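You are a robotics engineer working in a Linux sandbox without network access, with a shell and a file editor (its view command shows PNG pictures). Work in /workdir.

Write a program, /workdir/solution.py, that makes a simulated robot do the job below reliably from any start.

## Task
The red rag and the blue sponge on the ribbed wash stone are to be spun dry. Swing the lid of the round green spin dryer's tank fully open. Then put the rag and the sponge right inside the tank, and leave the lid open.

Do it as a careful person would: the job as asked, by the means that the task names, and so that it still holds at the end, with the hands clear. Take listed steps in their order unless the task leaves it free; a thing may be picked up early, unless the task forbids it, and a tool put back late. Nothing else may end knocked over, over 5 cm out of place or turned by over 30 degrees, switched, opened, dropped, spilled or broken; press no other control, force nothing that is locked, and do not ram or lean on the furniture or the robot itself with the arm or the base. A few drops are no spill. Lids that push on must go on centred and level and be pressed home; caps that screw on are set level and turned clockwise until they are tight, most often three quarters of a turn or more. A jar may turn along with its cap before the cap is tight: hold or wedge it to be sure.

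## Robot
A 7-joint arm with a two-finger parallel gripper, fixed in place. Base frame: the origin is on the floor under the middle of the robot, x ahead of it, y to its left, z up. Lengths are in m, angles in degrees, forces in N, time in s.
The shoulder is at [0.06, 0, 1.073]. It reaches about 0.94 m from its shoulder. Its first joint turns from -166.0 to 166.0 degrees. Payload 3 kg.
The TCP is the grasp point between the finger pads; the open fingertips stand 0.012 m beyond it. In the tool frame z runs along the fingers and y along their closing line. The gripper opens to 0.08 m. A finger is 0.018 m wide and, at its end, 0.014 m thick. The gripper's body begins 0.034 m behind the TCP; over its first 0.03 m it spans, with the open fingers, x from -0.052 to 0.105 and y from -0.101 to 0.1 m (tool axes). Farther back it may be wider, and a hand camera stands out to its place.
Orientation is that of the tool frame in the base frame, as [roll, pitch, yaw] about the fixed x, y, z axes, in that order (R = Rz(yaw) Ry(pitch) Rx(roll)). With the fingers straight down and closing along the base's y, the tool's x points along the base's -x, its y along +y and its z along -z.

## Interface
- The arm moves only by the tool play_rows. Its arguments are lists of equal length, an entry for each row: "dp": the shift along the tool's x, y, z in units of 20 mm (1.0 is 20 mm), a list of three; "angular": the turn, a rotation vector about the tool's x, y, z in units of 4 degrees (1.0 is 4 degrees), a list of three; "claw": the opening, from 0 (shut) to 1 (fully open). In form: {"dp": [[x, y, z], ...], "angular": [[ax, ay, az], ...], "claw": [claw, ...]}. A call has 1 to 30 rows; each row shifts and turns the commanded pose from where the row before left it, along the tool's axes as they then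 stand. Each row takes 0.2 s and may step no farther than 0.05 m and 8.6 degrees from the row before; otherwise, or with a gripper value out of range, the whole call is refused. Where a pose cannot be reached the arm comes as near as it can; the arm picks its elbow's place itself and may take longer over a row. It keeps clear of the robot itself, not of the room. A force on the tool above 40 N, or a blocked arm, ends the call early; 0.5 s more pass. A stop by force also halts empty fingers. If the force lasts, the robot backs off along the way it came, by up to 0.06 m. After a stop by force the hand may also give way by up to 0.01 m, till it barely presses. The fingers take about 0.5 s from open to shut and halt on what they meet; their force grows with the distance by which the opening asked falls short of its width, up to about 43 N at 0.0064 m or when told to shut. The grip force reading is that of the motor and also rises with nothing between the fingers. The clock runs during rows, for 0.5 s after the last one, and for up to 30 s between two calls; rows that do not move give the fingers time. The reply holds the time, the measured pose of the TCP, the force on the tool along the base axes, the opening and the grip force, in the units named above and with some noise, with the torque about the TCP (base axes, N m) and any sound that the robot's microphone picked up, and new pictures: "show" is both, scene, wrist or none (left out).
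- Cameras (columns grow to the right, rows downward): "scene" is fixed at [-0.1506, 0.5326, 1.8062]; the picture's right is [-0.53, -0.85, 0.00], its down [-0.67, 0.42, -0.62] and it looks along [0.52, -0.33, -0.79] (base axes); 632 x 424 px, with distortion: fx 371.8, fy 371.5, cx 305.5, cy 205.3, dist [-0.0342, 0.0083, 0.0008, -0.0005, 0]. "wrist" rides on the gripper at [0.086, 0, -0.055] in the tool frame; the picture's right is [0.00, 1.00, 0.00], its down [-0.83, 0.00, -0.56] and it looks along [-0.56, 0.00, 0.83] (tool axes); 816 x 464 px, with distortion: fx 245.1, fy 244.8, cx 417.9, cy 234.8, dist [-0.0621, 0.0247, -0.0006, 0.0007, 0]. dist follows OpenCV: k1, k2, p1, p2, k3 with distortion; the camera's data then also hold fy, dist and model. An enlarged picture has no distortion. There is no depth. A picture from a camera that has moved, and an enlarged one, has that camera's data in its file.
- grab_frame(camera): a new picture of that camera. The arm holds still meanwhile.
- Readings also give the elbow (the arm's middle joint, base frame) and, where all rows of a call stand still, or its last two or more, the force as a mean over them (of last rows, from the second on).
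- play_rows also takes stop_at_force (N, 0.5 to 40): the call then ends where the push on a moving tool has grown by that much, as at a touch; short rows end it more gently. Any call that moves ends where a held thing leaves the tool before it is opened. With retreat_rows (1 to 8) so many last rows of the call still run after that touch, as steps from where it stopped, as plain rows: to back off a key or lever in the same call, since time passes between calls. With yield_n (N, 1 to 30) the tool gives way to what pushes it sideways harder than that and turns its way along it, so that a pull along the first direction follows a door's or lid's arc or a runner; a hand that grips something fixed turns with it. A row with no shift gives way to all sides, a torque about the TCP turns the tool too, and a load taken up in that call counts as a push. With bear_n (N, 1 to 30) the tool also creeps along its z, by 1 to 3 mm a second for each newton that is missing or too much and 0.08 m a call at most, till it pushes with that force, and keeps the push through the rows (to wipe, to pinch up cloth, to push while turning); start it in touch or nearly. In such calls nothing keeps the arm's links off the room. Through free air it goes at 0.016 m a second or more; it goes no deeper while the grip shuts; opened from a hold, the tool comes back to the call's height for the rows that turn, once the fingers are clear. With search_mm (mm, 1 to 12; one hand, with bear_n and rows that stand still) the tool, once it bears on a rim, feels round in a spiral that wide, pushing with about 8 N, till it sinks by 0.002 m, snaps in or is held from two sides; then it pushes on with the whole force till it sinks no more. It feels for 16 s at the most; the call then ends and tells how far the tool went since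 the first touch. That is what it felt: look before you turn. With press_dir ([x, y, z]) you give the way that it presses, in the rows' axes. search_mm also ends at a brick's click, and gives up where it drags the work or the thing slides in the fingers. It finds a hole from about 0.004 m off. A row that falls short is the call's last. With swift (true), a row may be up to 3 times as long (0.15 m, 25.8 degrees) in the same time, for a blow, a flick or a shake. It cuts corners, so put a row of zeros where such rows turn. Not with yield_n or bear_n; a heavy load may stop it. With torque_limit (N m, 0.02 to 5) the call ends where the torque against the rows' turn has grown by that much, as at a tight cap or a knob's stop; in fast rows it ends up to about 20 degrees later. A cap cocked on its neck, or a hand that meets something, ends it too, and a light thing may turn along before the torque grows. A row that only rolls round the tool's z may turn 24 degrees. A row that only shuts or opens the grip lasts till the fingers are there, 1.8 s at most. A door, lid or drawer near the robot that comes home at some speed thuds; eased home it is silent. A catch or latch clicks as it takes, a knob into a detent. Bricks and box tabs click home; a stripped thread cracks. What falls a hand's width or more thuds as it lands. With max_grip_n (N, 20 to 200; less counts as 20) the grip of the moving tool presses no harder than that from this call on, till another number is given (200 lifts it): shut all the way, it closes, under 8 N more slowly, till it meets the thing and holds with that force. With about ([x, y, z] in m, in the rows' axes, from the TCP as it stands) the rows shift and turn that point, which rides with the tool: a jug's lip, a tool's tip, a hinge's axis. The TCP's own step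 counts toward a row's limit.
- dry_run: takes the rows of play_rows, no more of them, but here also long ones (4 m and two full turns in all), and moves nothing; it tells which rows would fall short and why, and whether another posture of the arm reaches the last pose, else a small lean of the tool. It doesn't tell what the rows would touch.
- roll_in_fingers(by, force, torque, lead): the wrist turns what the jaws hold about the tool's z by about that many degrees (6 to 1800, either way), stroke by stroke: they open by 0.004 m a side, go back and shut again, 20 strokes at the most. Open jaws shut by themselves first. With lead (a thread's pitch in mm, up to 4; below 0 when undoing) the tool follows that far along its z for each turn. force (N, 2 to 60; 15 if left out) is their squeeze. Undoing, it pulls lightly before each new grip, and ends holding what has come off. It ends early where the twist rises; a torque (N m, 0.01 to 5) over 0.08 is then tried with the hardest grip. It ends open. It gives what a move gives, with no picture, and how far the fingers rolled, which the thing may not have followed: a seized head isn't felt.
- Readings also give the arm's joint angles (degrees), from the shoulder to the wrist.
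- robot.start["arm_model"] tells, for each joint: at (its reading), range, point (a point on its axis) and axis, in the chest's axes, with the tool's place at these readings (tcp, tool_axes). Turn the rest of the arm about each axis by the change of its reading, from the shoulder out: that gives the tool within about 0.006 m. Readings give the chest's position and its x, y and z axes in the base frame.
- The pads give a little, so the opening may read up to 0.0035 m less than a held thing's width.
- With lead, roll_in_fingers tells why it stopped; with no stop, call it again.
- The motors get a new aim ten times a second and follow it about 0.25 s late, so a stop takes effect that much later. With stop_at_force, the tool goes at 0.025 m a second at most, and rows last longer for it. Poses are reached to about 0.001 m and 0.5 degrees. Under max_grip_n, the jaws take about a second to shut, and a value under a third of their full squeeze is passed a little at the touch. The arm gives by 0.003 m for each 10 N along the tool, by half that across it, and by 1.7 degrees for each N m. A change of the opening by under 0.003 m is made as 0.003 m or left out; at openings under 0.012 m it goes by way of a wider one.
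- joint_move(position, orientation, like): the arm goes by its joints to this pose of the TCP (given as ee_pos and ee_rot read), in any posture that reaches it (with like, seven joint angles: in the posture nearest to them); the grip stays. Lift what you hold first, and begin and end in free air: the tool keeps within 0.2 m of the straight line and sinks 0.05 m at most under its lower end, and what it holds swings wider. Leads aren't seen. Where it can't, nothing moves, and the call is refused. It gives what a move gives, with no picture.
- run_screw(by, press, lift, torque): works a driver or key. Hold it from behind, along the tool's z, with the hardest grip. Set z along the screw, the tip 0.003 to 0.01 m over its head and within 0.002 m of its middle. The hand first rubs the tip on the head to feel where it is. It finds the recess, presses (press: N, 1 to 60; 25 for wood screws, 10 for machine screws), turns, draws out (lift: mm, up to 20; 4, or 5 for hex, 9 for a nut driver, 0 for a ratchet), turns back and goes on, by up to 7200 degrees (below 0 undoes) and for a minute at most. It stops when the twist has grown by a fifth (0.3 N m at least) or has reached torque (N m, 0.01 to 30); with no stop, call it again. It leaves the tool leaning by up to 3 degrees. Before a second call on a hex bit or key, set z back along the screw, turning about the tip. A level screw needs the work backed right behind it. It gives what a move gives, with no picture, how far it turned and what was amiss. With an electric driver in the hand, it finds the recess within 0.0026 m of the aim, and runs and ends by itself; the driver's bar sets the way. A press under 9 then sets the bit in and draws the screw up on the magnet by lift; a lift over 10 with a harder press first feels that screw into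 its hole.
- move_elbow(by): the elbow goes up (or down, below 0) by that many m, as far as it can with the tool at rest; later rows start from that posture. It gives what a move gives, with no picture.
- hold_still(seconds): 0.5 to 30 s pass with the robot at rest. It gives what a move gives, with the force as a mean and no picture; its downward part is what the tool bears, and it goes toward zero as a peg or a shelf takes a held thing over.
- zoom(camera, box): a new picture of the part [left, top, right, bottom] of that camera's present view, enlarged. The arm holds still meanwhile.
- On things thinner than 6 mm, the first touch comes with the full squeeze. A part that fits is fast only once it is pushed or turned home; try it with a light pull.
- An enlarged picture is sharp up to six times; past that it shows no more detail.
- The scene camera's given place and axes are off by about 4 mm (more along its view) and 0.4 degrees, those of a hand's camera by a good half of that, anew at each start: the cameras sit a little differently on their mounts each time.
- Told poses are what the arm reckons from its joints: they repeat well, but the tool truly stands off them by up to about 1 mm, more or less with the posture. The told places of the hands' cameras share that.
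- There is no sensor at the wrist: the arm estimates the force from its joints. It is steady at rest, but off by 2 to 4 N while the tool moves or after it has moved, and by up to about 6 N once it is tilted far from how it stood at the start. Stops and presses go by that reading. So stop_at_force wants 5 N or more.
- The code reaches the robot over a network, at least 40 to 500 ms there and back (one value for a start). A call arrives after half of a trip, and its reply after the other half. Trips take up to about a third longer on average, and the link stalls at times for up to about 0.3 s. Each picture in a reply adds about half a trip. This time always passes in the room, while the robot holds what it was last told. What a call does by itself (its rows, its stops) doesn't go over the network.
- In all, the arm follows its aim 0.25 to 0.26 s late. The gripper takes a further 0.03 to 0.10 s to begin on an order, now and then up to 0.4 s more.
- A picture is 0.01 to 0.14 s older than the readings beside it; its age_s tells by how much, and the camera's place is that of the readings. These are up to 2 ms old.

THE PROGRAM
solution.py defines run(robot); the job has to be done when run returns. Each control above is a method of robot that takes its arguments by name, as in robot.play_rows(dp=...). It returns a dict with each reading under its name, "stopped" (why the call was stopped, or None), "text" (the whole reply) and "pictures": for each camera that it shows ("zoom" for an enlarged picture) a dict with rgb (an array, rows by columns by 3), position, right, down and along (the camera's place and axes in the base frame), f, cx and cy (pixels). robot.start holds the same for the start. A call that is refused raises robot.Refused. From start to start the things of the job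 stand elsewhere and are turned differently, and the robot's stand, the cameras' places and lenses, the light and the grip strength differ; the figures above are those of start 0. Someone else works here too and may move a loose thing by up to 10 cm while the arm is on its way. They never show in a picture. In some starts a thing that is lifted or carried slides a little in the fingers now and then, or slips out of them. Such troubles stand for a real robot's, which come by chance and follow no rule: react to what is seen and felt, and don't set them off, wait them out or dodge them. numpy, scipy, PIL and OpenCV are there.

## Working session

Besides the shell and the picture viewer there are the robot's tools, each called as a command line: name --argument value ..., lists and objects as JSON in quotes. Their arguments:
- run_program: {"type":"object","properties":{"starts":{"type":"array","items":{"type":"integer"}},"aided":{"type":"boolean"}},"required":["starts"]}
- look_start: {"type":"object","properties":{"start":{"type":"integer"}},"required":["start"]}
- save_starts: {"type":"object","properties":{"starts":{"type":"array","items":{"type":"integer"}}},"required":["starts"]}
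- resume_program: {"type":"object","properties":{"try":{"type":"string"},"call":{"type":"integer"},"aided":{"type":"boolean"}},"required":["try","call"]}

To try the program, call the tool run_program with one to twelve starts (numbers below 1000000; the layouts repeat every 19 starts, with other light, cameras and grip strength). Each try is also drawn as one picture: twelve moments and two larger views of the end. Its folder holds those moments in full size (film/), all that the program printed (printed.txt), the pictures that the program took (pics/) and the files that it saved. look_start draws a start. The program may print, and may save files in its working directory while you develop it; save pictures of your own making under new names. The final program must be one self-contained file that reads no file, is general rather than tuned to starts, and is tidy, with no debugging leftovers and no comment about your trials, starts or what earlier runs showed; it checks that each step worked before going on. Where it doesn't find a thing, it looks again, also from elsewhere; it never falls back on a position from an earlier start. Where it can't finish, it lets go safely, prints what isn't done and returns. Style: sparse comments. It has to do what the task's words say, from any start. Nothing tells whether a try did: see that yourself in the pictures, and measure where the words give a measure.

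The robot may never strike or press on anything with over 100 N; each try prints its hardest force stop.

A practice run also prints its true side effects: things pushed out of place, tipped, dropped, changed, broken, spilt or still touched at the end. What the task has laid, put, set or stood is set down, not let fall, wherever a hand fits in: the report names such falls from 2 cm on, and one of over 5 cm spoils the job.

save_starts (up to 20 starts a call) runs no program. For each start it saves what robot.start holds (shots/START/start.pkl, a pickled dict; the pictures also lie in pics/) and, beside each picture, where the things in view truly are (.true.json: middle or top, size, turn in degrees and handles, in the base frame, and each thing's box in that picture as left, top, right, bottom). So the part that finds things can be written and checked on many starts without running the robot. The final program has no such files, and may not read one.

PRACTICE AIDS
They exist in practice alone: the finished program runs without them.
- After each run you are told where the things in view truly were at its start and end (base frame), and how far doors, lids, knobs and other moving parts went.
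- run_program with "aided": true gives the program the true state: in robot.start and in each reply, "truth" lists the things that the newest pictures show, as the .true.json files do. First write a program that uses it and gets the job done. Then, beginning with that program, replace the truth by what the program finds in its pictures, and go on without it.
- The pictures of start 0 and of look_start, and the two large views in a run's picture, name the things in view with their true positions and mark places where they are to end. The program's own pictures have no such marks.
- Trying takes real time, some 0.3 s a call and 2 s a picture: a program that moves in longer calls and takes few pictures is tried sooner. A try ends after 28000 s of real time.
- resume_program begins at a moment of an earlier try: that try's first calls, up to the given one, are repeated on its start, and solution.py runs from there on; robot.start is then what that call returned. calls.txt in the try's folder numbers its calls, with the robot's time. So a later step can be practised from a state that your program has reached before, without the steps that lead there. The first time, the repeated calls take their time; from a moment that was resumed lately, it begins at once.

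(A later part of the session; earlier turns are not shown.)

run_program --starts '[0,1,2,3]'

```text
start 0: the program ran to its end; ended at 485 s after 252 calls; force stops 9, the hardest at 43 N; side effects: none; picture: runs/013_start0/film.png
truly, at the start (base frame, m): spin dryer lid middle [0.684, 0.09, 0.713], turned to -0.0 degrees (shut 0.0, open 92.0); sponge middle [0.212, 0.353, 0.825]; red rag middle [0.269, 0.554, 0.81], its own corners [[0.282, 0.379, 0.809], [0.439, 0.559, 0.811], [0.258, 0.72, 0.81], [0.101, 0.54, 0.812]], 100% lying open
truly, at the end (base frame, m): spin dryer lid middle [0.818, 0.224, 0.894], turned to 92.0 degrees (shut 0.0, open 92.0); sponge middle [0.685, 0.097, 0.483]; spin dryer drum top [0.686, 0.092, 0.462], turned -45.0 degrees; red rag middle [0.646, 0.105, 0.466], its own corners [[0.722, -0.033, 0.461], [0.558, 0.027, 0.461], [0.623, 0.222, 0.483], [0.75, 0.199, 0.461]], 73% lying open
truly, parts that move: spin dryer lid turns from 0 (shut) to 92 (open) degrees: -0 at the start, -0 to 92 on the way, 92 at the end; water heater gas valve turns from 0 (shut) to 90 (open) degrees: -0 at the start, -0 to -0 on the way, -0 at the end; spin dryer dial turns from 0 (shut) to 90 (open) degrees: -0 at the start, -0 to -0 on the way, -0 at the end
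scenario 0 {'rag': (-0.04, 0.135, 0.95, 0, 0), 'sponge': (-0.2, 0.6, 0.845, 0, (15, -25)), 'lid': [14]}
That did not work: the lid is not up yet
That did not work: HOOK let the rag go
That did not work: HOOK let the sponge go
That did not work: the rag is not in the fingers
That did not work: the sponge lay too near the rim
That did not work: the rag is not in the fingers
That did not work: the rag is not in the fingers
That did not work: the rag is not in the fingers
That did not work: the rag is not in the fingers
That did not work: the rag is not in the fingers
That did not work: the rag is not in the fingers
That did not work: the rag is not in the fingers
That did not work: the rag is not in the fingers
That did not work: the rag is not in the fingers
Not done: the rag is not in the tank

start 1: the program ran to its end; ended at 256 s after 120 calls; force stops 0; side effects: none; picture: runs/013_start1/film.png
truly, at the start (base frame, m): spin dryer lid middle [0.684, 0.09, 0.713], turned to -0.0 degrees (shut 0.0, open 92.0); sponge middle [0.212, 0.353, 0.825]; red rag middle [0.268, 0.554, 0.81], its own corners [[0.282, 0.38, 0.809], [0.438, 0.559, 0.811], [0.258, 0.72, 0.81], [0.101, 0.54, 0.812]], 100% lying open
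truly, at the end (base frame, m): spin dryer lid middle [0.818, 0.224, 0.894], turned to 92.0 degrees (shut 0.0, open 92.0); sponge middle [0.69, 0.096, 0.495]; spin dryer drum top [0.686, 0.092, 0.462], turned -45.0 degrees; red rag middle [0.689, 0.095, 0.468], its own corners [[0.625, 0.184, 0.461], [0.733, 0.057, 0.463], [0.738, 0.067, 0.461], [0.65, 0.155, 0.462]], 26% lying open
truly, parts that move: spin dryer lid turns from 0 (shut) to 92 (open) degrees: -0 at the start, -0 to 92 on the way, 92 at the end; water heater gas valve turns from 0 (shut) to 90 (open) degrees: -0 at the start, -0 to -0 on the way, -0 at the end; spin dryer dial turns from 0 (shut) to 90 (open) degrees: -0 at the start, -0 to -0 on the way, -0 at the end
scenario 1 {'sponge': (-0.205, 0.56, 0.845, 0, (0, -25))}
That did not work: HOOK let the sponge go
That did not work: the sponge lay too near the rim
Done.

start 2: the program ran to its end; ended at 249 s after 131 calls; force stops 0; side effects: none; picture: runs/013_start2/film.png
truly, at the start (base frame, m): spin dryer lid middle [0.72, 0.055, 0.713], turned to -0.0 degrees (shut 0.0, open 92.0); sponge middle [0.247, 0.318, 0.825]; red rag middle [0.304, 0.519, 0.81], its own corners [[0.317, 0.344, 0.809], [0.474, 0.524, 0.811], [0.293, 0.685, 0.81], [0.137, 0.505, 0.812]], 100% lying open
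truly, at the end (base frame, m): spin dryer lid middle [0.853, 0.189, 0.894], turned to 92.0 degrees (shut 0.0, open 92.0); sponge middle [0.709, 0.051, 0.487]; spin dryer drum top [0.721, 0.057, 0.462], turned -45.0 degrees; red rag middle [0.718, 0.042, 0.468], its own corners [[0.737, 0.084, 0.468], [0.639, 0.05, 0.461], [0.706, 0.075, 0.461], [0.791, 0.135, 0.465]], 38% lying open
truly, parts that move: spin dryer lid turns from 0 (shut) to 92 (open) degrees: -0 at the start, -0 to 92 on the way, 92 at the end; water heater gas valve turns from 0 (shut) to 90 (open) degrees: -0 at the start, -0 to -0 on the way, -0 at the end; spin dryer dial turns from 0 (shut) to 90 (open) degrees: -0 at the start, -0 to -0 on the way, -0 at the end
scenario 2 {'rag': (-0.04, 0.39, 1.05, 0, 0), 'sponge': (-0.19, 0.48, 0.87, 0, (0, -25))}
That did not work: HOOK let the rag go
That did not work: HOOK let the sponge go
Done.

start 3: the program ran to its end; ended at 260 s after 141 calls; force stops 0; side effects: none; picture: runs/013_start3/film.png
truly, at the start (base frame, m): spin dryer lid middle [0.72, 0.126, 0.713], turned to -0.0 degrees (shut 0.0, open 92.0); sponge middle [0.247, 0.389, 0.825]; red rag middle [0.304, 0.589, 0.81], its own corners [[0.317, 0.415, 0.809], [0.474, 0.595, 0.811], [0.293, 0.755, 0.81], [0.137, 0.576, 0.812]], 100% lying open
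truly, at the end (base frame, m): spin dryer lid middle [0.853, 0.259, 0.894], turned to 92.0 degrees (shut 0.0, open 92.0); sponge middle [0.707, 0.115, 0.496]; spin dryer drum top [0.721, 0.127, 0.462], turned -45.0 degrees; red rag middle [0.701, 0.118, 0.47], its own corners [[0.586, 0.142, 0.467], [0.734, 0.008, 0.464], [0.709, 0.098, 0.461], [0.665, 0.123, 0.461]], 35% lying open
truly, parts that move: spin dryer lid turns from 0 (shut) to 92 (open) degrees: -0 at the start, -0 to 92 on the way, 92 at the end; water heater gas valve turns from 0 (shut) to 90 (open) degrees: -0 at the start, -0 to -0 on the way, -0 at the end; spin dryer dial turns from 0 (shut) to 90 (open) degrees: -0 at the start, -0 to -0 on the way, -0 at the end
scenario 3 {'rag': (-0.12, 0.56, 1.05, 0, 0), 'sponge': (-0.05, 0.6, 0.93, 40, (0, -50))}
That did not work: HOOK let the rag go
That did not work: the hand met something above the sponge
That did not work: HOOK let the sponge go
Done.
```

```bash
cd /workdir && ls && wc -l w/main.py && cat w/main.py
```

```text
pics
runs
shots
solution.py
start0
w
987 w/main.py
"""Opens the spin dryer and puts the rag and the sponge from the wash stone into its tank."""
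from contextlib import suppress
from itertools import cycle, islice, product

import cv2
import numpy as np
from scipy import ndimage
from scipy.optimize import least_squares, minimize
from scipy.spatial.transform import Rotation

UP = np.array([0.0, 0.0, 1.0])
MAX_OPENING = 0.08
FINGERTIP = 0.012
PINCH = 0.064
REACH = 0.95

# Sizes of the things. The two heights over the floor only aim the first look.
DRYER_HEIGHT = 0.72
LID_RADIUS = 0.183
LID_THICKNESS = 0.016
LID_OPEN = 92.0
HANDLE_RISE = 0.036
DRUM_RADIUS = 0.147
DRUM_DEPTH = 0.243
STONE_HEIGHT = 0.81
RIM_RISE = 0.07
RIM_WIDTH = 0.048
SPONGE_SIZE = (0.091, 0.061, 0.031)
RAG_SIDE = 0.24

RAG, SPONGE = "rag", "sponge"


class Trouble(Exception):
    """A step did not work."""


def unit(v):
    v = np.asarray(v, float)
    return v / np.linalg.norm(v)


def level(v):
    return np.array([v[0], v[1], 0.0])


def at_height(p, z):
    return np.array([p[0], p[1], z])


def turn(axis, degrees):
    return Rotation.from_rotvec(unit(axis) * np.radians(degrees)).as_matrix()


def facing(ahead, pitch=0.0, roll=0.0):
    """Fingers down and the camera looking along `ahead`; pitch swings the fingers that way."""
    ahead = unit(level(ahead))
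    left = np.cross(UP, ahead)
    return turn(ahead, roll) @ turn(left, -pitch) @ np.column_stack([-ahead, left, -UP])


def bearing(v):
    return np.degrees(np.arctan2(v[1], v[0]))


def wrap(degrees):
    return (degrees + 180.0) % 360.0 - 180.0


def ring(centre, a, b, radius, count=16):
    t = np.linspace(0, 2 * np.pi, count, endpoint=False)[:, None]
    return centre + radius * (np.cos(t) * a + np.sin(t) * b)


def box(xs, ys, zs):
    return np.array(list(product(xs, ys, zs)), float)


# The outline of the gripper's body and of its camera, in the tool frame.
HAND = np.vstack([box((-0.035, 0.035), np.linspace(-0.103, 0.103, 9), (-0.034, -0.1)),
                  box((0.07, 0.095, 0.12), (-0.03, 0.03), (-0.034, -0.1))])


def fingertips(opening):
    return box((-0.009, 0.009), (-opening / 2 - 0.014, opening / 2 + 0.014), (FINGERTIP,))


# ---------------------------------------------------------------- seeing

class Picture:
    """A camera picture that gives the logarithm of its colours at points of the room."""

    def __init__(self, data):
        self.origin = np.array(data["position"], float)
        self.axes = np.array([data["right"], data["down"], data["along"]], float)
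        self.focal = np.array([data["f"], data.get("fy", data["f"])])
        self.middle = np.array([data["cx"], data["cy"]])
        self.dist = data.get("dist", np.zeros(5))
        smooth = cv2.GaussianBlur(np.asarray(data["rgb"], np.float32), (0, 0), 1.0)
        self.log = np.log(smooth + 4.0)
        self.free = np.ones(self.log.shape[:2], np.uint8)

    def project(self, points):
        local = (points - self.origin) @ self.axes.T
        depth = np.maximum(local[..., 2], 1e-3)
        x, y = np.clip(local[..., 0] / depth, -3, 3), np.clip(local[..., 1] / depth, -3, 3)
        k1, k2, p1, p2, k3 = self.dist
        r2 = x * x + y * y
        gain = 1 + r2 * (k1 + r2 * (k2 + r2 * k3))
        bent = np.stack([x * gain + 2 * p1 * x * y + p2 * (r2 + 2 * x * x),
                         y * gain + 2 * p2 * x * y + p1 * (r2 + 2 * y * y)], -1)
        return bent * self.focal + self.middle

    def silhouette(self, points):
        mask = np.zeros_like(self.free)
        hull = cv2.convexHull(np.round(self.project(points)).astype(np.int32))
        return cv2.fillConvexPoly(mask, hull, 1)

    def across_outline(self, points, gap=3):
        """Pairs of colours just inside and just outside the outline of a convex body, where in view."""
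        contours, _ = cv2.findContours(self.silhouette(points), cv2.RETR_EXTERNAL, cv2.CHAIN_APPROX_NONE)
        line = contours[0][:, 0].astype(np.float32) if contours else np.zeros((1, 2), np.float32)
        tangent = np.roll(line, -4, 0) - np.roll(line, 4, 0)
        normal = tangent[:, ::-1] * np.float32([-1, 1]) / (np.linalg.norm(tangent, axis=1, keepdims=True) + 1e-6)
        colour, seen = self.at(np.stack([line - gap * normal, line + gap * normal]))
        return colour[:, seen.all(0)]

    def hide_hand(self, position, axes, opening):
        half = opening / 2
        parts = [box((-0.035, 0.034), (y, y + 0.03), (-0.032, -0.036)) for y in np.arange(-0.105, 0.1, 0.03)]
        for side in (-1, 1):
            tip = box((-0.012, 0.012), side * np.array([half - 0.002, half + 0.017]), (0.014, -0.008))
            root = box((-0.014, 0.014), side * np.array([half + 0.002, half + 0.03]), (-0.036,))
            parts.append(np.vstack([tip, root]))
        for part in parts:
            self.free[self.silhouette(position + part @ axes.T) > 0] = 0

    def at(self, pixels):
        colour = cv2.remap(self.log, pixels, None, cv2.INTER_LINEAR, borderMode=cv2.BORDER_REPLICATE)
        return colour, cv2.remap(self.free, pixels, None, cv2.INTER_NEAREST, borderValue=0) > 0

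    def sample(self, points):
        """Colours at a grid of points, and which of them are in view."""
        colour, seen = self.at(self.project(points).astype(np.float32))
        return colour, seen & ((points - self.origin) @ self.axes[2] > 0.01)


class Grid:
    """Square cells on a level plane."""

    def __init__(self, centre, half, cell):
        self.cell = cell
        steps = np.arange(-half, half + cell / 2, cell)
        x, y = np.meshgrid(centre[0] + steps, centre[1] + steps, indexing="ij")
        self.points = np.dstack([x, y, np.full_like(x, centre[2])])

    def cells(self, length):
        return max(1, int(round(length / self.cell)))

    def disc(self, radius):
        n = 2 * self.cells(radius) + 1
        return cv2.getStructuringElement(cv2.MORPH_ELLIPSE, (n, n))

    def grow(self, mask, radius):
        return cv2.dilate(mask.astype(np.uint8), self.disc(radius)) > 0

    def clean(self, mask, radius):
        return cv2.morphologyEx(mask.astype(np.uint8), cv2.MORPH_OPEN, self.disc(radius)) > 0

    def area(self, mask):
        return mask.sum() * self.cell ** 2

    def patches(self, mask, least_area):
        labels, count = ndimage.label(ndimage.binary_fill_holes(mask))
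        sizes = np.bincount(labels.ravel(), minlength=count + 1)[1:] * self.cell ** 2
        return [labels == i + 1 for i in np.argsort(-sizes) if sizes[i] >= least_area]

    def rectangle(self, mask):
        """Middle, long direction, length and width of the least rectangle round a mask."""
        points = self.points[mask]
        corners = cv2.boxPoints(cv2.minAreaRect(points[:, :2].astype(np.float32) * 1000)) / 1000
        short, long = sorted((corners[1] - corners[0], corners[2] - corners[1]), key=np.linalg.norm)
        return (at_height(corners.mean(0), points[0, 2]), unit(level(long)),
                np.linalg.norm(long), np.linalg.norm(short))


def convex(mask):
    hull = cv2.convexHull(cv2.findNonZero(mask.astype(np.uint8)))
    return cv2.fillConvexPoly(np.zeros(mask.shape, np.uint8), hull, 1) > 0


def greenness(colour):
    return colour[..., 1] - colour[..., 0]


def blueness(colour):
    return colour[..., 2] - colour[..., 1]


def is_grey(colour):
    return (abs(greenness(colour) - 0.02) < 0.12) & (abs(blueness(colour) + 0.1) < 0.15)


def has_colour(thing, colour, cast=0.02):
    if thing == RAG:
        return greenness(colour) < cast - 0.14
    return (greenness(colour) > cast + 0.3) & (blueness(colour) > 0.1) & (blueness(colour) < 0.55)


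def intersect(rays):
    """The point nearest to rays, each given by two points, and its greatest distance from them."""
    across = [np.eye(3) - np.outer(unit(b - a), unit(b - a)) for a, b in rays]
    point = np.linalg.solve(sum(across), sum(m @ a for m, (a, _) in zip(across, rays)))
    return point, max(np.linalg.norm(m @ (point - a)) for m, (a, _) in zip(across, rays))


def spot_lid(picture):
    """The rough middle of a green disc of the lid's size, or None."""
    grid = Grid((0, 0, DRYER_HEIGHT), 1.15, 0.01)
    colour, seen = picture.sample(grid.points)
    inner, outer = grid.disc(LID_RADIUS - 0.01), grid.disc(LID_RADIUS + 0.05)
    outer = outer - np.pad(inner, (len(outer) - len(inner)) // 2)

    def total(mask, kernel):
        return cv2.filter2D(mask.astype(np.float32), -1, kernel / kernel.sum(), borderType=cv2.BORDER_CONSTANT)

    visible, around = total(seen, inner), total(seen, outer)
    best, middle = 0.6, None
    for least in (0.14, 0.2, 0.26, 0.32):
        green = seen & (greenness(colour) > least) & (greenness(colour) < 0.6) & (blueness(colour) < 0.05)
        score = total(green, inner) / np.maximum(visible, 0.6) - total(green, outer) / np.maximum(around, 0.3)
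        if score.max() > best:
            best, middle = score.max(), grid.points[np.unravel_index(score.argmax(), score.shape)]
    return middle


def lid_edge(picture, middle, radius, reach):
    """Points near a circle where the lid's colour ends."""
    radii = radius + np.arange(-reach - 0.006, reach, 0.0005)
    spokes = ring(np.zeros(3), np.eye(3)[0], np.eye(3)[1], 1.0, 120)
    colour, seen = picture.sample(middle + spokes[:, None] * radii[:, None])
    change = np.linalg.norm(colour - colour[:, :10].mean(1, keepdims=True), axis=2)
    good = seen.all(1) & (change.max(1) > 0.2)
    first = (change > np.minimum(change.max(1, keepdims=True) / 2, 0.4)).argmax(1)
    return (middle + spokes * radii[first][:, None])[good]


def fit_lid(pictures, middle):
    """The middle of the lid's top, from its outline in several pictures."""
    circle = np.r_[middle, LID_RADIUS]
    for reach in (0.04, 0.015, 0.008):
        edges = [(p.origin, lid_edge(p, circle[:3], circle[3], reach)) for p in pictures]
        if min(len(points) for _, points in edges) < 50:
            raise Trouble("too little of the lid's outline is in view")

        def misfit(c):
            flat = np.vstack([o + (points - o) * (c[2] - o[2]) / (points[:, 2:] - o[2]) for o, points in edges])
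            return np.linalg.norm(flat[:, :2] - c[:2], axis=1) - c[3]

        circle = least_squares(misfit, circle, loss="cauchy", f_scale=reach / 8).x
    if np.median(abs(misfit(circle))) > 0.003 or abs(circle[3] / LID_RADIUS - 1) > 0.08:
        raise Trouble("the green disc is not the lid")
    return circle[:3]


def find_handle(picture, top):
    """The middle of the pale bar on the shut lid, and the way from there to the hinge."""
    grid = Grid(top + HANDLE_RISE * UP, LID_RADIUS, 0.001)
    colour, seen = picture.sample(grid.points)
    drop = (top[2] - picture.origin[2]) / (top[2] + HANDLE_RISE - picture.origin[2])
    behind = picture.origin + (grid.points - picture.origin) * drop
    on_lid = seen & (np.linalg.norm(behind - top, axis=2) < LID_RADIUS - 0.005)
    if grid.area(on_lid) < 0.02:
        raise Trouble("the lid is out of view")
    red = np.where(on_lid, colour[..., 0], np.median(colour[on_lid][:, 0])).astype(np.float32)
    lighter = cv2.morphologyEx(red, cv2.MORPH_TOPHAT, np.ones((31, 31), np.uint8))
    for patch in grid.patches(grid.clean(lighter > np.percentile(lighter, 99.5) / 2, 0.002), 0.0007):
        points = grid.points[patch]
        mean = points.mean(0)
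        along = np.linalg.svd(points - mean, full_matrices=False)[2][0]
        bar = mean + along * ((top - mean) @ along)
        if 0.07 < np.ptp(points @ along) < 0.18 and 0.1 < np.linalg.norm(level(top - bar)) < 0.17:
            return bar, unit(level(top - bar))
    raise Trouble("the lid's handle is not seen")


class Dryer:
    """The dryer's geometry; `back` points from the handle to the hinge."""

    def __init__(self, top, handle, back):
        self.top, self.handle, self.back = top, at_height(handle, top[2] + HANDLE_RISE), back
        self.axis = np.cross(UP, back)
        self.hinge = top + back * LID_RADIUS - UP * LID_THICKNESS / 2
        self.mouth = top - UP * LID_THICKNESS
        self.floor = self.mouth - UP * DRUM_DEPTH

    def swung(self, points, angle):
        """Where points of the shut lid are when it stands at that angle."""
        return self.hinge + (points - self.hinge) @ turn(self.axis, angle).T

    def angle_to(self, point, shut):
        """The angle that brings a point of the shut lid nearest to a place."""
        def elevation(p):
            return np.degrees(np.arctan2((p - self.hinge) @ UP, (self.hinge - p) @ self.back))
        return elevation(point) - elevation(shut)

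    def outline_fit(self, picture, angle):
        """How well the lid's outline at that angle follows the edge of something green."""
        faces = np.vstack([ring(c, self.back, self.axis, LID_RADIUS, 48) for c in (self.top, self.mouth)])
        inside, outside = picture.across_outline(self.swung(faces, angle))
        step = inside - outside
        contrast = np.linalg.norm([step[:, 1] / 3, greenness(step), blueness(step)], axis=0)
        return np.sum((greenness(inside) > 0.02) * contrast / (contrast + 0.08) - 0.45)

    def lid_angle(self, picture):
        fits = [self.outline_fit(picture, angle) for angle in range(int(LID_OPEN) + 5)]
        return float(np.argmax(fits)) if max(fits) > 60 else None

    def stands_open(self, picture):
        return max(self.outline_fit(picture, LID_OPEN + off) for off in (-4, -2, 0, 2)) > 40

    def shown(self, picture, thing, inner, outer):
        """Points of the tank's mouth, between two radii, where the thing shows; None if too few."""
        grid = Grid(self.mouth, LID_RADIUS, 0.002)
        colour, seen = picture.sample(grid.points)
        radius = np.linalg.norm(grid.points - self.mouth, axis=2)
        mask = grid.clean(seen & has_colour(thing, colour), 0.002) & (radius >= inner) & (radius < outer)
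        patches = grid.patches(mask, 0.0003)
        return grid.points[patches[0]] if patches else None

    def on_rim(self, picture, thing):
        """The place where the thing lies on the tank's rim, or None."""
        points = self.shown(picture, thing, DRUM_RADIUS - 0.015, LID_RADIUS - 0.012)
        if points is None:
            return None
        return self.mouth + unit(points.mean(0) - self.mouth) * (DRUM_RADIUS + LID_RADIUS) / 2

    def holds(self, picture, thing):
        deep = self.shown(picture, thing, 0.0, DRUM_RADIUS - 0.03)
        return deep is not None and self.on_rim(picture, thing) is None

    def clearance(self, points):
        radius = np.linalg.norm(points[:, :2] - self.mouth[:2], axis=1)
        aside = np.maximum(DRUM_RADIUS - radius, radius - LID_RADIUS - 0.007)
        above = points[:, 2] - self.mouth[2] - 0.003
        return np.where((aside > 0) & (above > 0), np.hypot(aside, above), np.maximum(aside, above))


def spot_washing(picture):
    """A rough place between the sponge and the rag, which lie on a grey top, or None."""
    grid = Grid((0, 0, STONE_HEIGHT), REACH, 0.005)
    colour, seen = picture.sample(grid.points)
< truncated lines 361-693 >
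...e in (8, 14, 22):
            felt = not arm.follow(arc(reached, LID_OPEN + 4, 4)[1:], step=0.001, stop_at_force=force)
            reached = dryer.angle_to(arm.position + tip, spot)
            home = felt and reached > LID_OPEN - 2
            if home or not felt:
                break
        arm.move(arm.position - 0.08 * dryer.back, axes, step=0.02)
        return home

    def open_lid(self):
        angle = 0.0 if self.dryer is None else self.measure_lid()
        if angle < 4:
            self.find_dryer()
            angle = 0.0
        if angle < 48:
            self.lift_lid(angle)
            angle = self.measure_lid()
        if angle < 48:
            raise Trouble("the lid is not up yet")
        if not self.push_lid(angle) or self.measure_lid() < LID_OPEN - 6:
            raise Trouble("the lid is not at its stop")

    def past_lid(self, height, axes):
        """A pose beside the dryer, on the hand's side, from where the tank is reached clear of the lid."""
        dryer = self.dryer
        aside = np.clip((self.arm.position - dryer.top) @ dryer.axis, -0.33, 0.33)
        return at_height(dryer.top + aside * dryer.axis - 0.04 * dryer.back, height), axes

    def look_in_tank(self, aside=0.0):
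        arm, dryer = self.arm, self.dryer
        stand = dryer.mouth - 0.02 * dryer.back + aside * dryer.axis + 0.33 * UP
        via = [self.past_lid(max(stand[2], arm.position[2]), arm.axes)]
        return arm.look_from(stand, facing(dryer.back), via=via, opening=MAX_OPENING)

    def in_tank(self, thing):
        return any(self.dryer.holds(self.look_in_tank(aside), thing) for aside in (0.0, 0.06))

    def look_over(self, place, height, before, aside=0.0):
        """A picture from above a place, a little nearer to the robot and to one side."""
        arm = self.arm
        ahead = arm.outward(place)
        stand = place + height * UP - before * ahead + aside * np.cross(UP, ahead)
        arm.move(stand, facing(ahead), opening=MAX_OPENING)
        arm.straighten()
        return arm.look()

    def find_stone(self):
        for place in self.search(spot_washing, "wash stone"):
            try:
                pictures = [self.look_over(place, 0.47, 0.15, aside) for aside in (-0.1, 0.1)]
                stone = Stone(pictures, place)
                heights = []
                for thing, rise in ((RAG, 0.0), (SPONGE, SPONGE_SIZE[2] / 2)):
                    rays = [(p.origin, stone.sight(p, thing)) for p in pictures]
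                    if all(sight is not None for _, sight in rays):
                        point, miss = intersect(rays)
                        if miss < 0.004:
                            heights.append(point[2] - rise)
                if not heights or np.ptp(heights) > 0.02:
                    raise Trouble("the pictures of the stone do not agree")
                self.stone = Stone(pictures, at_height(place, np.mean(heights)))
                return
            except Trouble as trouble:
                print("Looking again:", trouble)

    def locate(self, thing):
        """The thing's middle, from two pictures that agree, and the nearer picture."""
        stone = self.stone
        for aside in islice(self.asides, 3):
            far = self.look_over(stone.middle, 0.42, 0.13, aside)
            sight = stone.sight(far, thing)
            if sight is None:
                continue
            over = sight + (stone.middle - sight) / 3
            near = self.look_over(over, 0.26 if thing == RAG else 0.2, -0.05, -aside / 4)
            again = stone.sight(near, thing)
            if again is not None:
                point, miss = intersect([(far.origin, sight), (near.origin, again)])
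                if miss < 0.008 and -0.02 < point[2] - stone.height < 0.11:
                    return point, near
        self.astray.add(thing)
        raise Trouble(f"the {thing} is not seen on the stone")

    def approach(self, point, opening, headings, rolls, pitches):
        """The least leaning pose with the fingertips down at a point, and its gap to the stone's rim."""
        tips = fingertips(opening)
        options = []
        for (rank, heading), roll, pitch in product(enumerate(headings), rolls, pitches):
            axes = facing(heading, pitch, roll)
            position = point - (tips @ axes[2]).min() * UP
            gap = self.stone.clearance(position + HAND @ axes.T).min()
            options.append((max(0.011 - gap, 0) * 5000 + np.hypot(roll, pitch) + rank, position, axes, gap))
        for _, position, axes, gap in sorted(options, key=lambda option: option[0]):
            if self.arm.reaches(position, axes):
                return position, axes, min(gap, self.stone.clearance(position + tips @ axes.T).min())
        raise Trouble("the place is out of reach")

    def pinch(self, position, axes):
        """Presses the open fingertips on cloth and shuts them."""
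        arm = self.arm
        if not arm.touch(position - 0.025 * UP, axes):
            raise Trouble("nothing is felt under the rag")
        arm.grip(PINCH, rows=2, bear_n=6)
        arm.grip(0.0, rows=2, bear_n=6, max_grip_n=200)

    def pick_rag(self):
        arm, stone = self.arm, self.stone
        middle, picture = self.locate(RAG)
        grid = Grid(middle, 0.25, 0.002)
        patch, sponge = stone.patch(picture, RAG, grid), stone.patch(picture, SPONGE, grid)
        if patch is None:
            raise Trouble("the rag is not where it was seen")
        if sponge is not None and grid.area(sponge & convex(patch)) > grid.area(sponge) / 2:
            raise Trouble("the sponge lies on the rag")
        inside = ndimage.distance_transform_edt(patch) * grid.cell
        roomy = np.minimum(stone.depth(grid.points), RIM_WIDTH + 0.14)
        merit = np.minimum(inside, 0.04) * 3 + roomy / 2 - np.linalg.norm(grid.points - middle, axis=2) / 4
        best = np.unravel_index(np.where(patch, merit, -1).argmax(), merit.shape)
        point = grid.points[best]
        headings = [turn(UP, a) @ self.dryer.back for a in (0, -30, 30, -60, 60, -90, 90, 120, 150)]
        position, axes, _ = self.approach(at_height(point, stone.height), PINCH, headings, (0,), (0, -12, -24))
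        above = at_height(point, max(point[2], stone.height) + 0.05)
        picture = arm.look_from(above, axes, via=[(above + 0.08 * UP, axes)], opening=PINCH)
        colour, seen = picture.sample(Grid(point, min(0.6 * inside[best], 0.045), 0.003).points)
        if has_colour(RAG, colour, stone.cast)[seen].mean() < 0.85:
            raise Trouble("the rag has moved")
        self.pinch(position, axes)

    def pick_rag_from_rim(self, point):
        arm, dryer = self.arm, self.dryer
        position = point + FINGERTIP * UP
        for heading in (dryer.mouth - point, point - dryer.mouth):
            axes = facing(heading)
            if arm.reaches(position, axes) and ((position + HAND @ axes.T - dryer.hinge) @ dryer.back).max() < -0.03:
                arm.move(position + 0.04 * UP, axes, via=[(position + 0.25 * UP, axes)], opening=PINCH)
                self.pinch(position, axes)
                return
        raise Trouble("there is no room to take the rag from the rim")

    def slide_sponge(self, middle, along, height):
        """Hooks the shut fingertips behind the sponge and draws it away from the stone's rim."""
        arm, stone = self.arm, self.stone
        across = np.cross(UP, along)
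        away = across if np.diff(stone.depth(middle + np.outer((-0.05, 0.05), across))) > 0 else -across
        behind = middle - np.outer(np.arange(0.02, 0.05, 0.002), away)
        point = behind[max(np.sum(stone.depth(behind) > RIM_WIDTH + 0.008) - 1, 0)]
        position, axes, _ = self.approach(at_height(point, stone.height + 0.01), 0.0, (-away, away),
                                          (0, -10, 10, -20, 20), (0, 10, -10, 18, -18, 26, -26))
        above = position + (height + 0.015) * UP
        arm.move(above, axes, via=[(above + 0.1 * UP, axes)], opening=0.0)
        arm.touch(position, axes)
        arm.follow([(arm.position + 0.065 * away, axes)], step=0.01)
        arm.move(arm.position + 0.1 * UP, axes)

    def pick_sponge(self):
        arm, stone = self.arm, self.stone
        middle, picture = self.locate(SPONGE)
        middle, along, height = fit_sponge(picture, stone, middle)
        tips = middle + (height / 2 - min(height, 0.04)) * UP
        position, axes, gap = self.approach(tips, MAX_OPENING, (along, -along),
                                            (0, -5, 5, -9, 9, -14, 14), (0, -8, 8, -16, 16, -24))
        if gap < 0.006:
            self.slide_sponge(middle, along, height)
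            raise Trouble("the sponge lay too near the rim")
        above = position - 0.065 * axes[:, 2]
        picture = arm.look_from(above, axes, via=[(above + 0.06 * UP, axes)], opening=MAX_OPENING)
        again, direction, _ = fit_sponge(picture, stone, middle, (height,))
        if np.linalg.norm(again - middle) > 0.018 or abs(direction @ along) < np.cos(np.radians(10)):
            raise Trouble("the sponge has moved")
        position = position + (again - middle) - along * ((again - middle) @ along) / 2
        arm.move(position - 0.042 * axes[:, 2], axes)
        if arm.touch(position + 0.009 * axes[:, 2], axes):
            if arm.position[2] > position[2] + 0.011:
                raise Trouble("the hand met something above the sponge")
            arm.move(arm.position - 0.003 * axes[:, 2], axes)
        arm.grip(0.0, max_grip_n=20)

    def pick(self, thing):
        if self.stone is None:
            self.find_stone()
        if thing == RAG and thing in self.astray:
            point = self.dryer.on_rim(self.look_in_tank(), RAG)
            if point is not None:
                self.pick_rag_from_rim(point)
                return
        (self.pick_rag if thing == RAG else self.pick_sponge)()
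        self.source = self.arm.position, self.arm.axes

    def holding(self):
        return self.arm.opening == 0 and self.arm.width > 0.001

    def carry(self, thing, poses, step=0.03):
        """Goes through the poses; a stop for a mere shift in the fingers does not end it."""
        arm = self.arm
        for position, axes in poses:
            for _ in range(4):
                arm.follow([(position, axes)], step=step)
                if not self.holding():
                    raise Trouble(f"the {thing} is not in the fingers")
                if "left the tool" not in (arm.reply["stopped"] or ""):
                    break
            if np.linalg.norm(arm.position - position) > 0.015:
                raise Trouble(f"the way is blocked for the {thing}")

    def plan_placing(self):
        """The deepest pose in the drum that keeps the hand and the wrist clear of its wall and rim."""
        arm, dryer = self.arm, self.dryer
        lowest = dryer.floor[2] + 0.028
        seed, _ = arm.inverse(at_height(dryer.floor, lowest), facing(arm.outward(dryer.floor), -8))

        # Unknowns: the joints in tens of degrees, the clearance and the missing depth in cm.
        def margins(x):
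            position, axes, _, _ = arm.forward(x[:7] * 10)
            return np.r_[dryer.clearance(arm.hull(x[:7] * 10)) * 100 - x[7],
                         (lowest - position[2]) * 100 + x[8],
                         (-axes[2, 2] - np.cos(np.radians(13))) * 100]

        bounds = (arm.limits + (2, -2)) / 10
        bounds[2], bounds[3, 0], bounds[6] = (-0.01, 0.01), 3.8, (seed[6] / 10 - 2.5, seed[6] / 10 + 2.5)
        best = minimize(lambda x: 1.5 * x[8] - x[7], np.r_[seed / 10, 1.5, 5], method="SLSQP",
                        bounds=[*bounds, (1.5, 5), (0, 20)], constraints={"type": "ineq", "fun": margins}).x
        if margins(best).min() < -0.3:
            raise Trouble("the hand does not fit into the tank")
        position, axes, _, _ = arm.forward(best[:7] * 10)
        return at_height(position, max(position[2], lowest)), axes

    def set_down(self, position, axes):
        arm = self.arm
        arm.touch(position, axes, step=0.004)
        arm.grip(MAX_OPENING, rows=4)
        arm.move(arm.position + 0.08 * UP, axes, step=0.015)
        self.rise()

    def rise(self):
        """Lifts the hand straight up, clear of the tank or the stone."""
        arm = self.arm
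        if arm.position[2] < DRYER_HEIGHT + 0.25:
            arm.follow([(at_height(arm.position, DRYER_HEIGHT + 0.28), arm.axes)], step=0.03)

    def stow(self, thing):
        arm = self.arm
        if self.placing is None:
            self.placing = self.plan_placing()
        if not self.holding():
            if thing in self.astray and self.in_tank(thing):
                return
            self.pick(thing)
        bottom, axes = self.placing
        height = self.stone.height + RIM_RISE + (RAG_SIDE if thing == RAG else 0.09)
        self.carry(thing, [(at_height(arm.position, height), arm.axes)], step=0.02)
        self.astray.add(thing)
        self.carry(thing, [self.past_lid(height, axes), (at_height(bottom, height), axes)])
        arm.straighten()
        self.carry(thing, [(bottom + 0.075 * UP, axes)], step=0.025)
        self.set_down(bottom, axes)
        if not self.in_tank(thing):
            raise Trouble(f"the {thing} is not seen in the tank")

    def put_back(self):
        """Sets what the hand still holds down where it was taken."""
        position, axes = self.source
        height = self.stone.height + RIM_RISE + RAG_SIDE
        via = [(at_height(self.arm.position, height), self.arm.axes), (at_height(position, height), axes)]
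        self.arm.move(position + 0.06 * UP, axes, via=via)
        self.set_down(position, axes)

    def attempt(self, step, *arguments):
        try:
            step(*arguments)
            return True
        except (Trouble, self.arm.robot.Refused) as trouble:
            print("That did not work:", trouble)
        self.rise()
        self.arm.straighten()
        return False

    def check_lid(self):
        if not self.dryer.stands_open(self.look_in_tank()):
            self.open_lid()

    def work(self):
        """Does the job and returns what is left undone."""
        if not any(self.attempt(self.open_lid) for _ in range(5)):
            return ["the lid is not fully open", "the rag and the sponge are not in the tank"]
        left = [RAG, SPONGE]
        for _ in range(14):
            if self.attempt(self.stow, left[0]):
                left.pop(0)
            elif not self.holding():
                left.reverse()
            if not left:
                break
        if self.holding():
            self.attempt(self.put_back)
        undone = [f"the {thing} is not in the tank" for thing in left]
        if not any(self.attempt(self.check_lid) for _ in range(2)):
            undone.append("the lid is not seen to be fully open")
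        return undone


def run(robot):
    undone = Job(robot).work()
    print("Not done: " + "; ".join(undone) if undone else "Done.")
```

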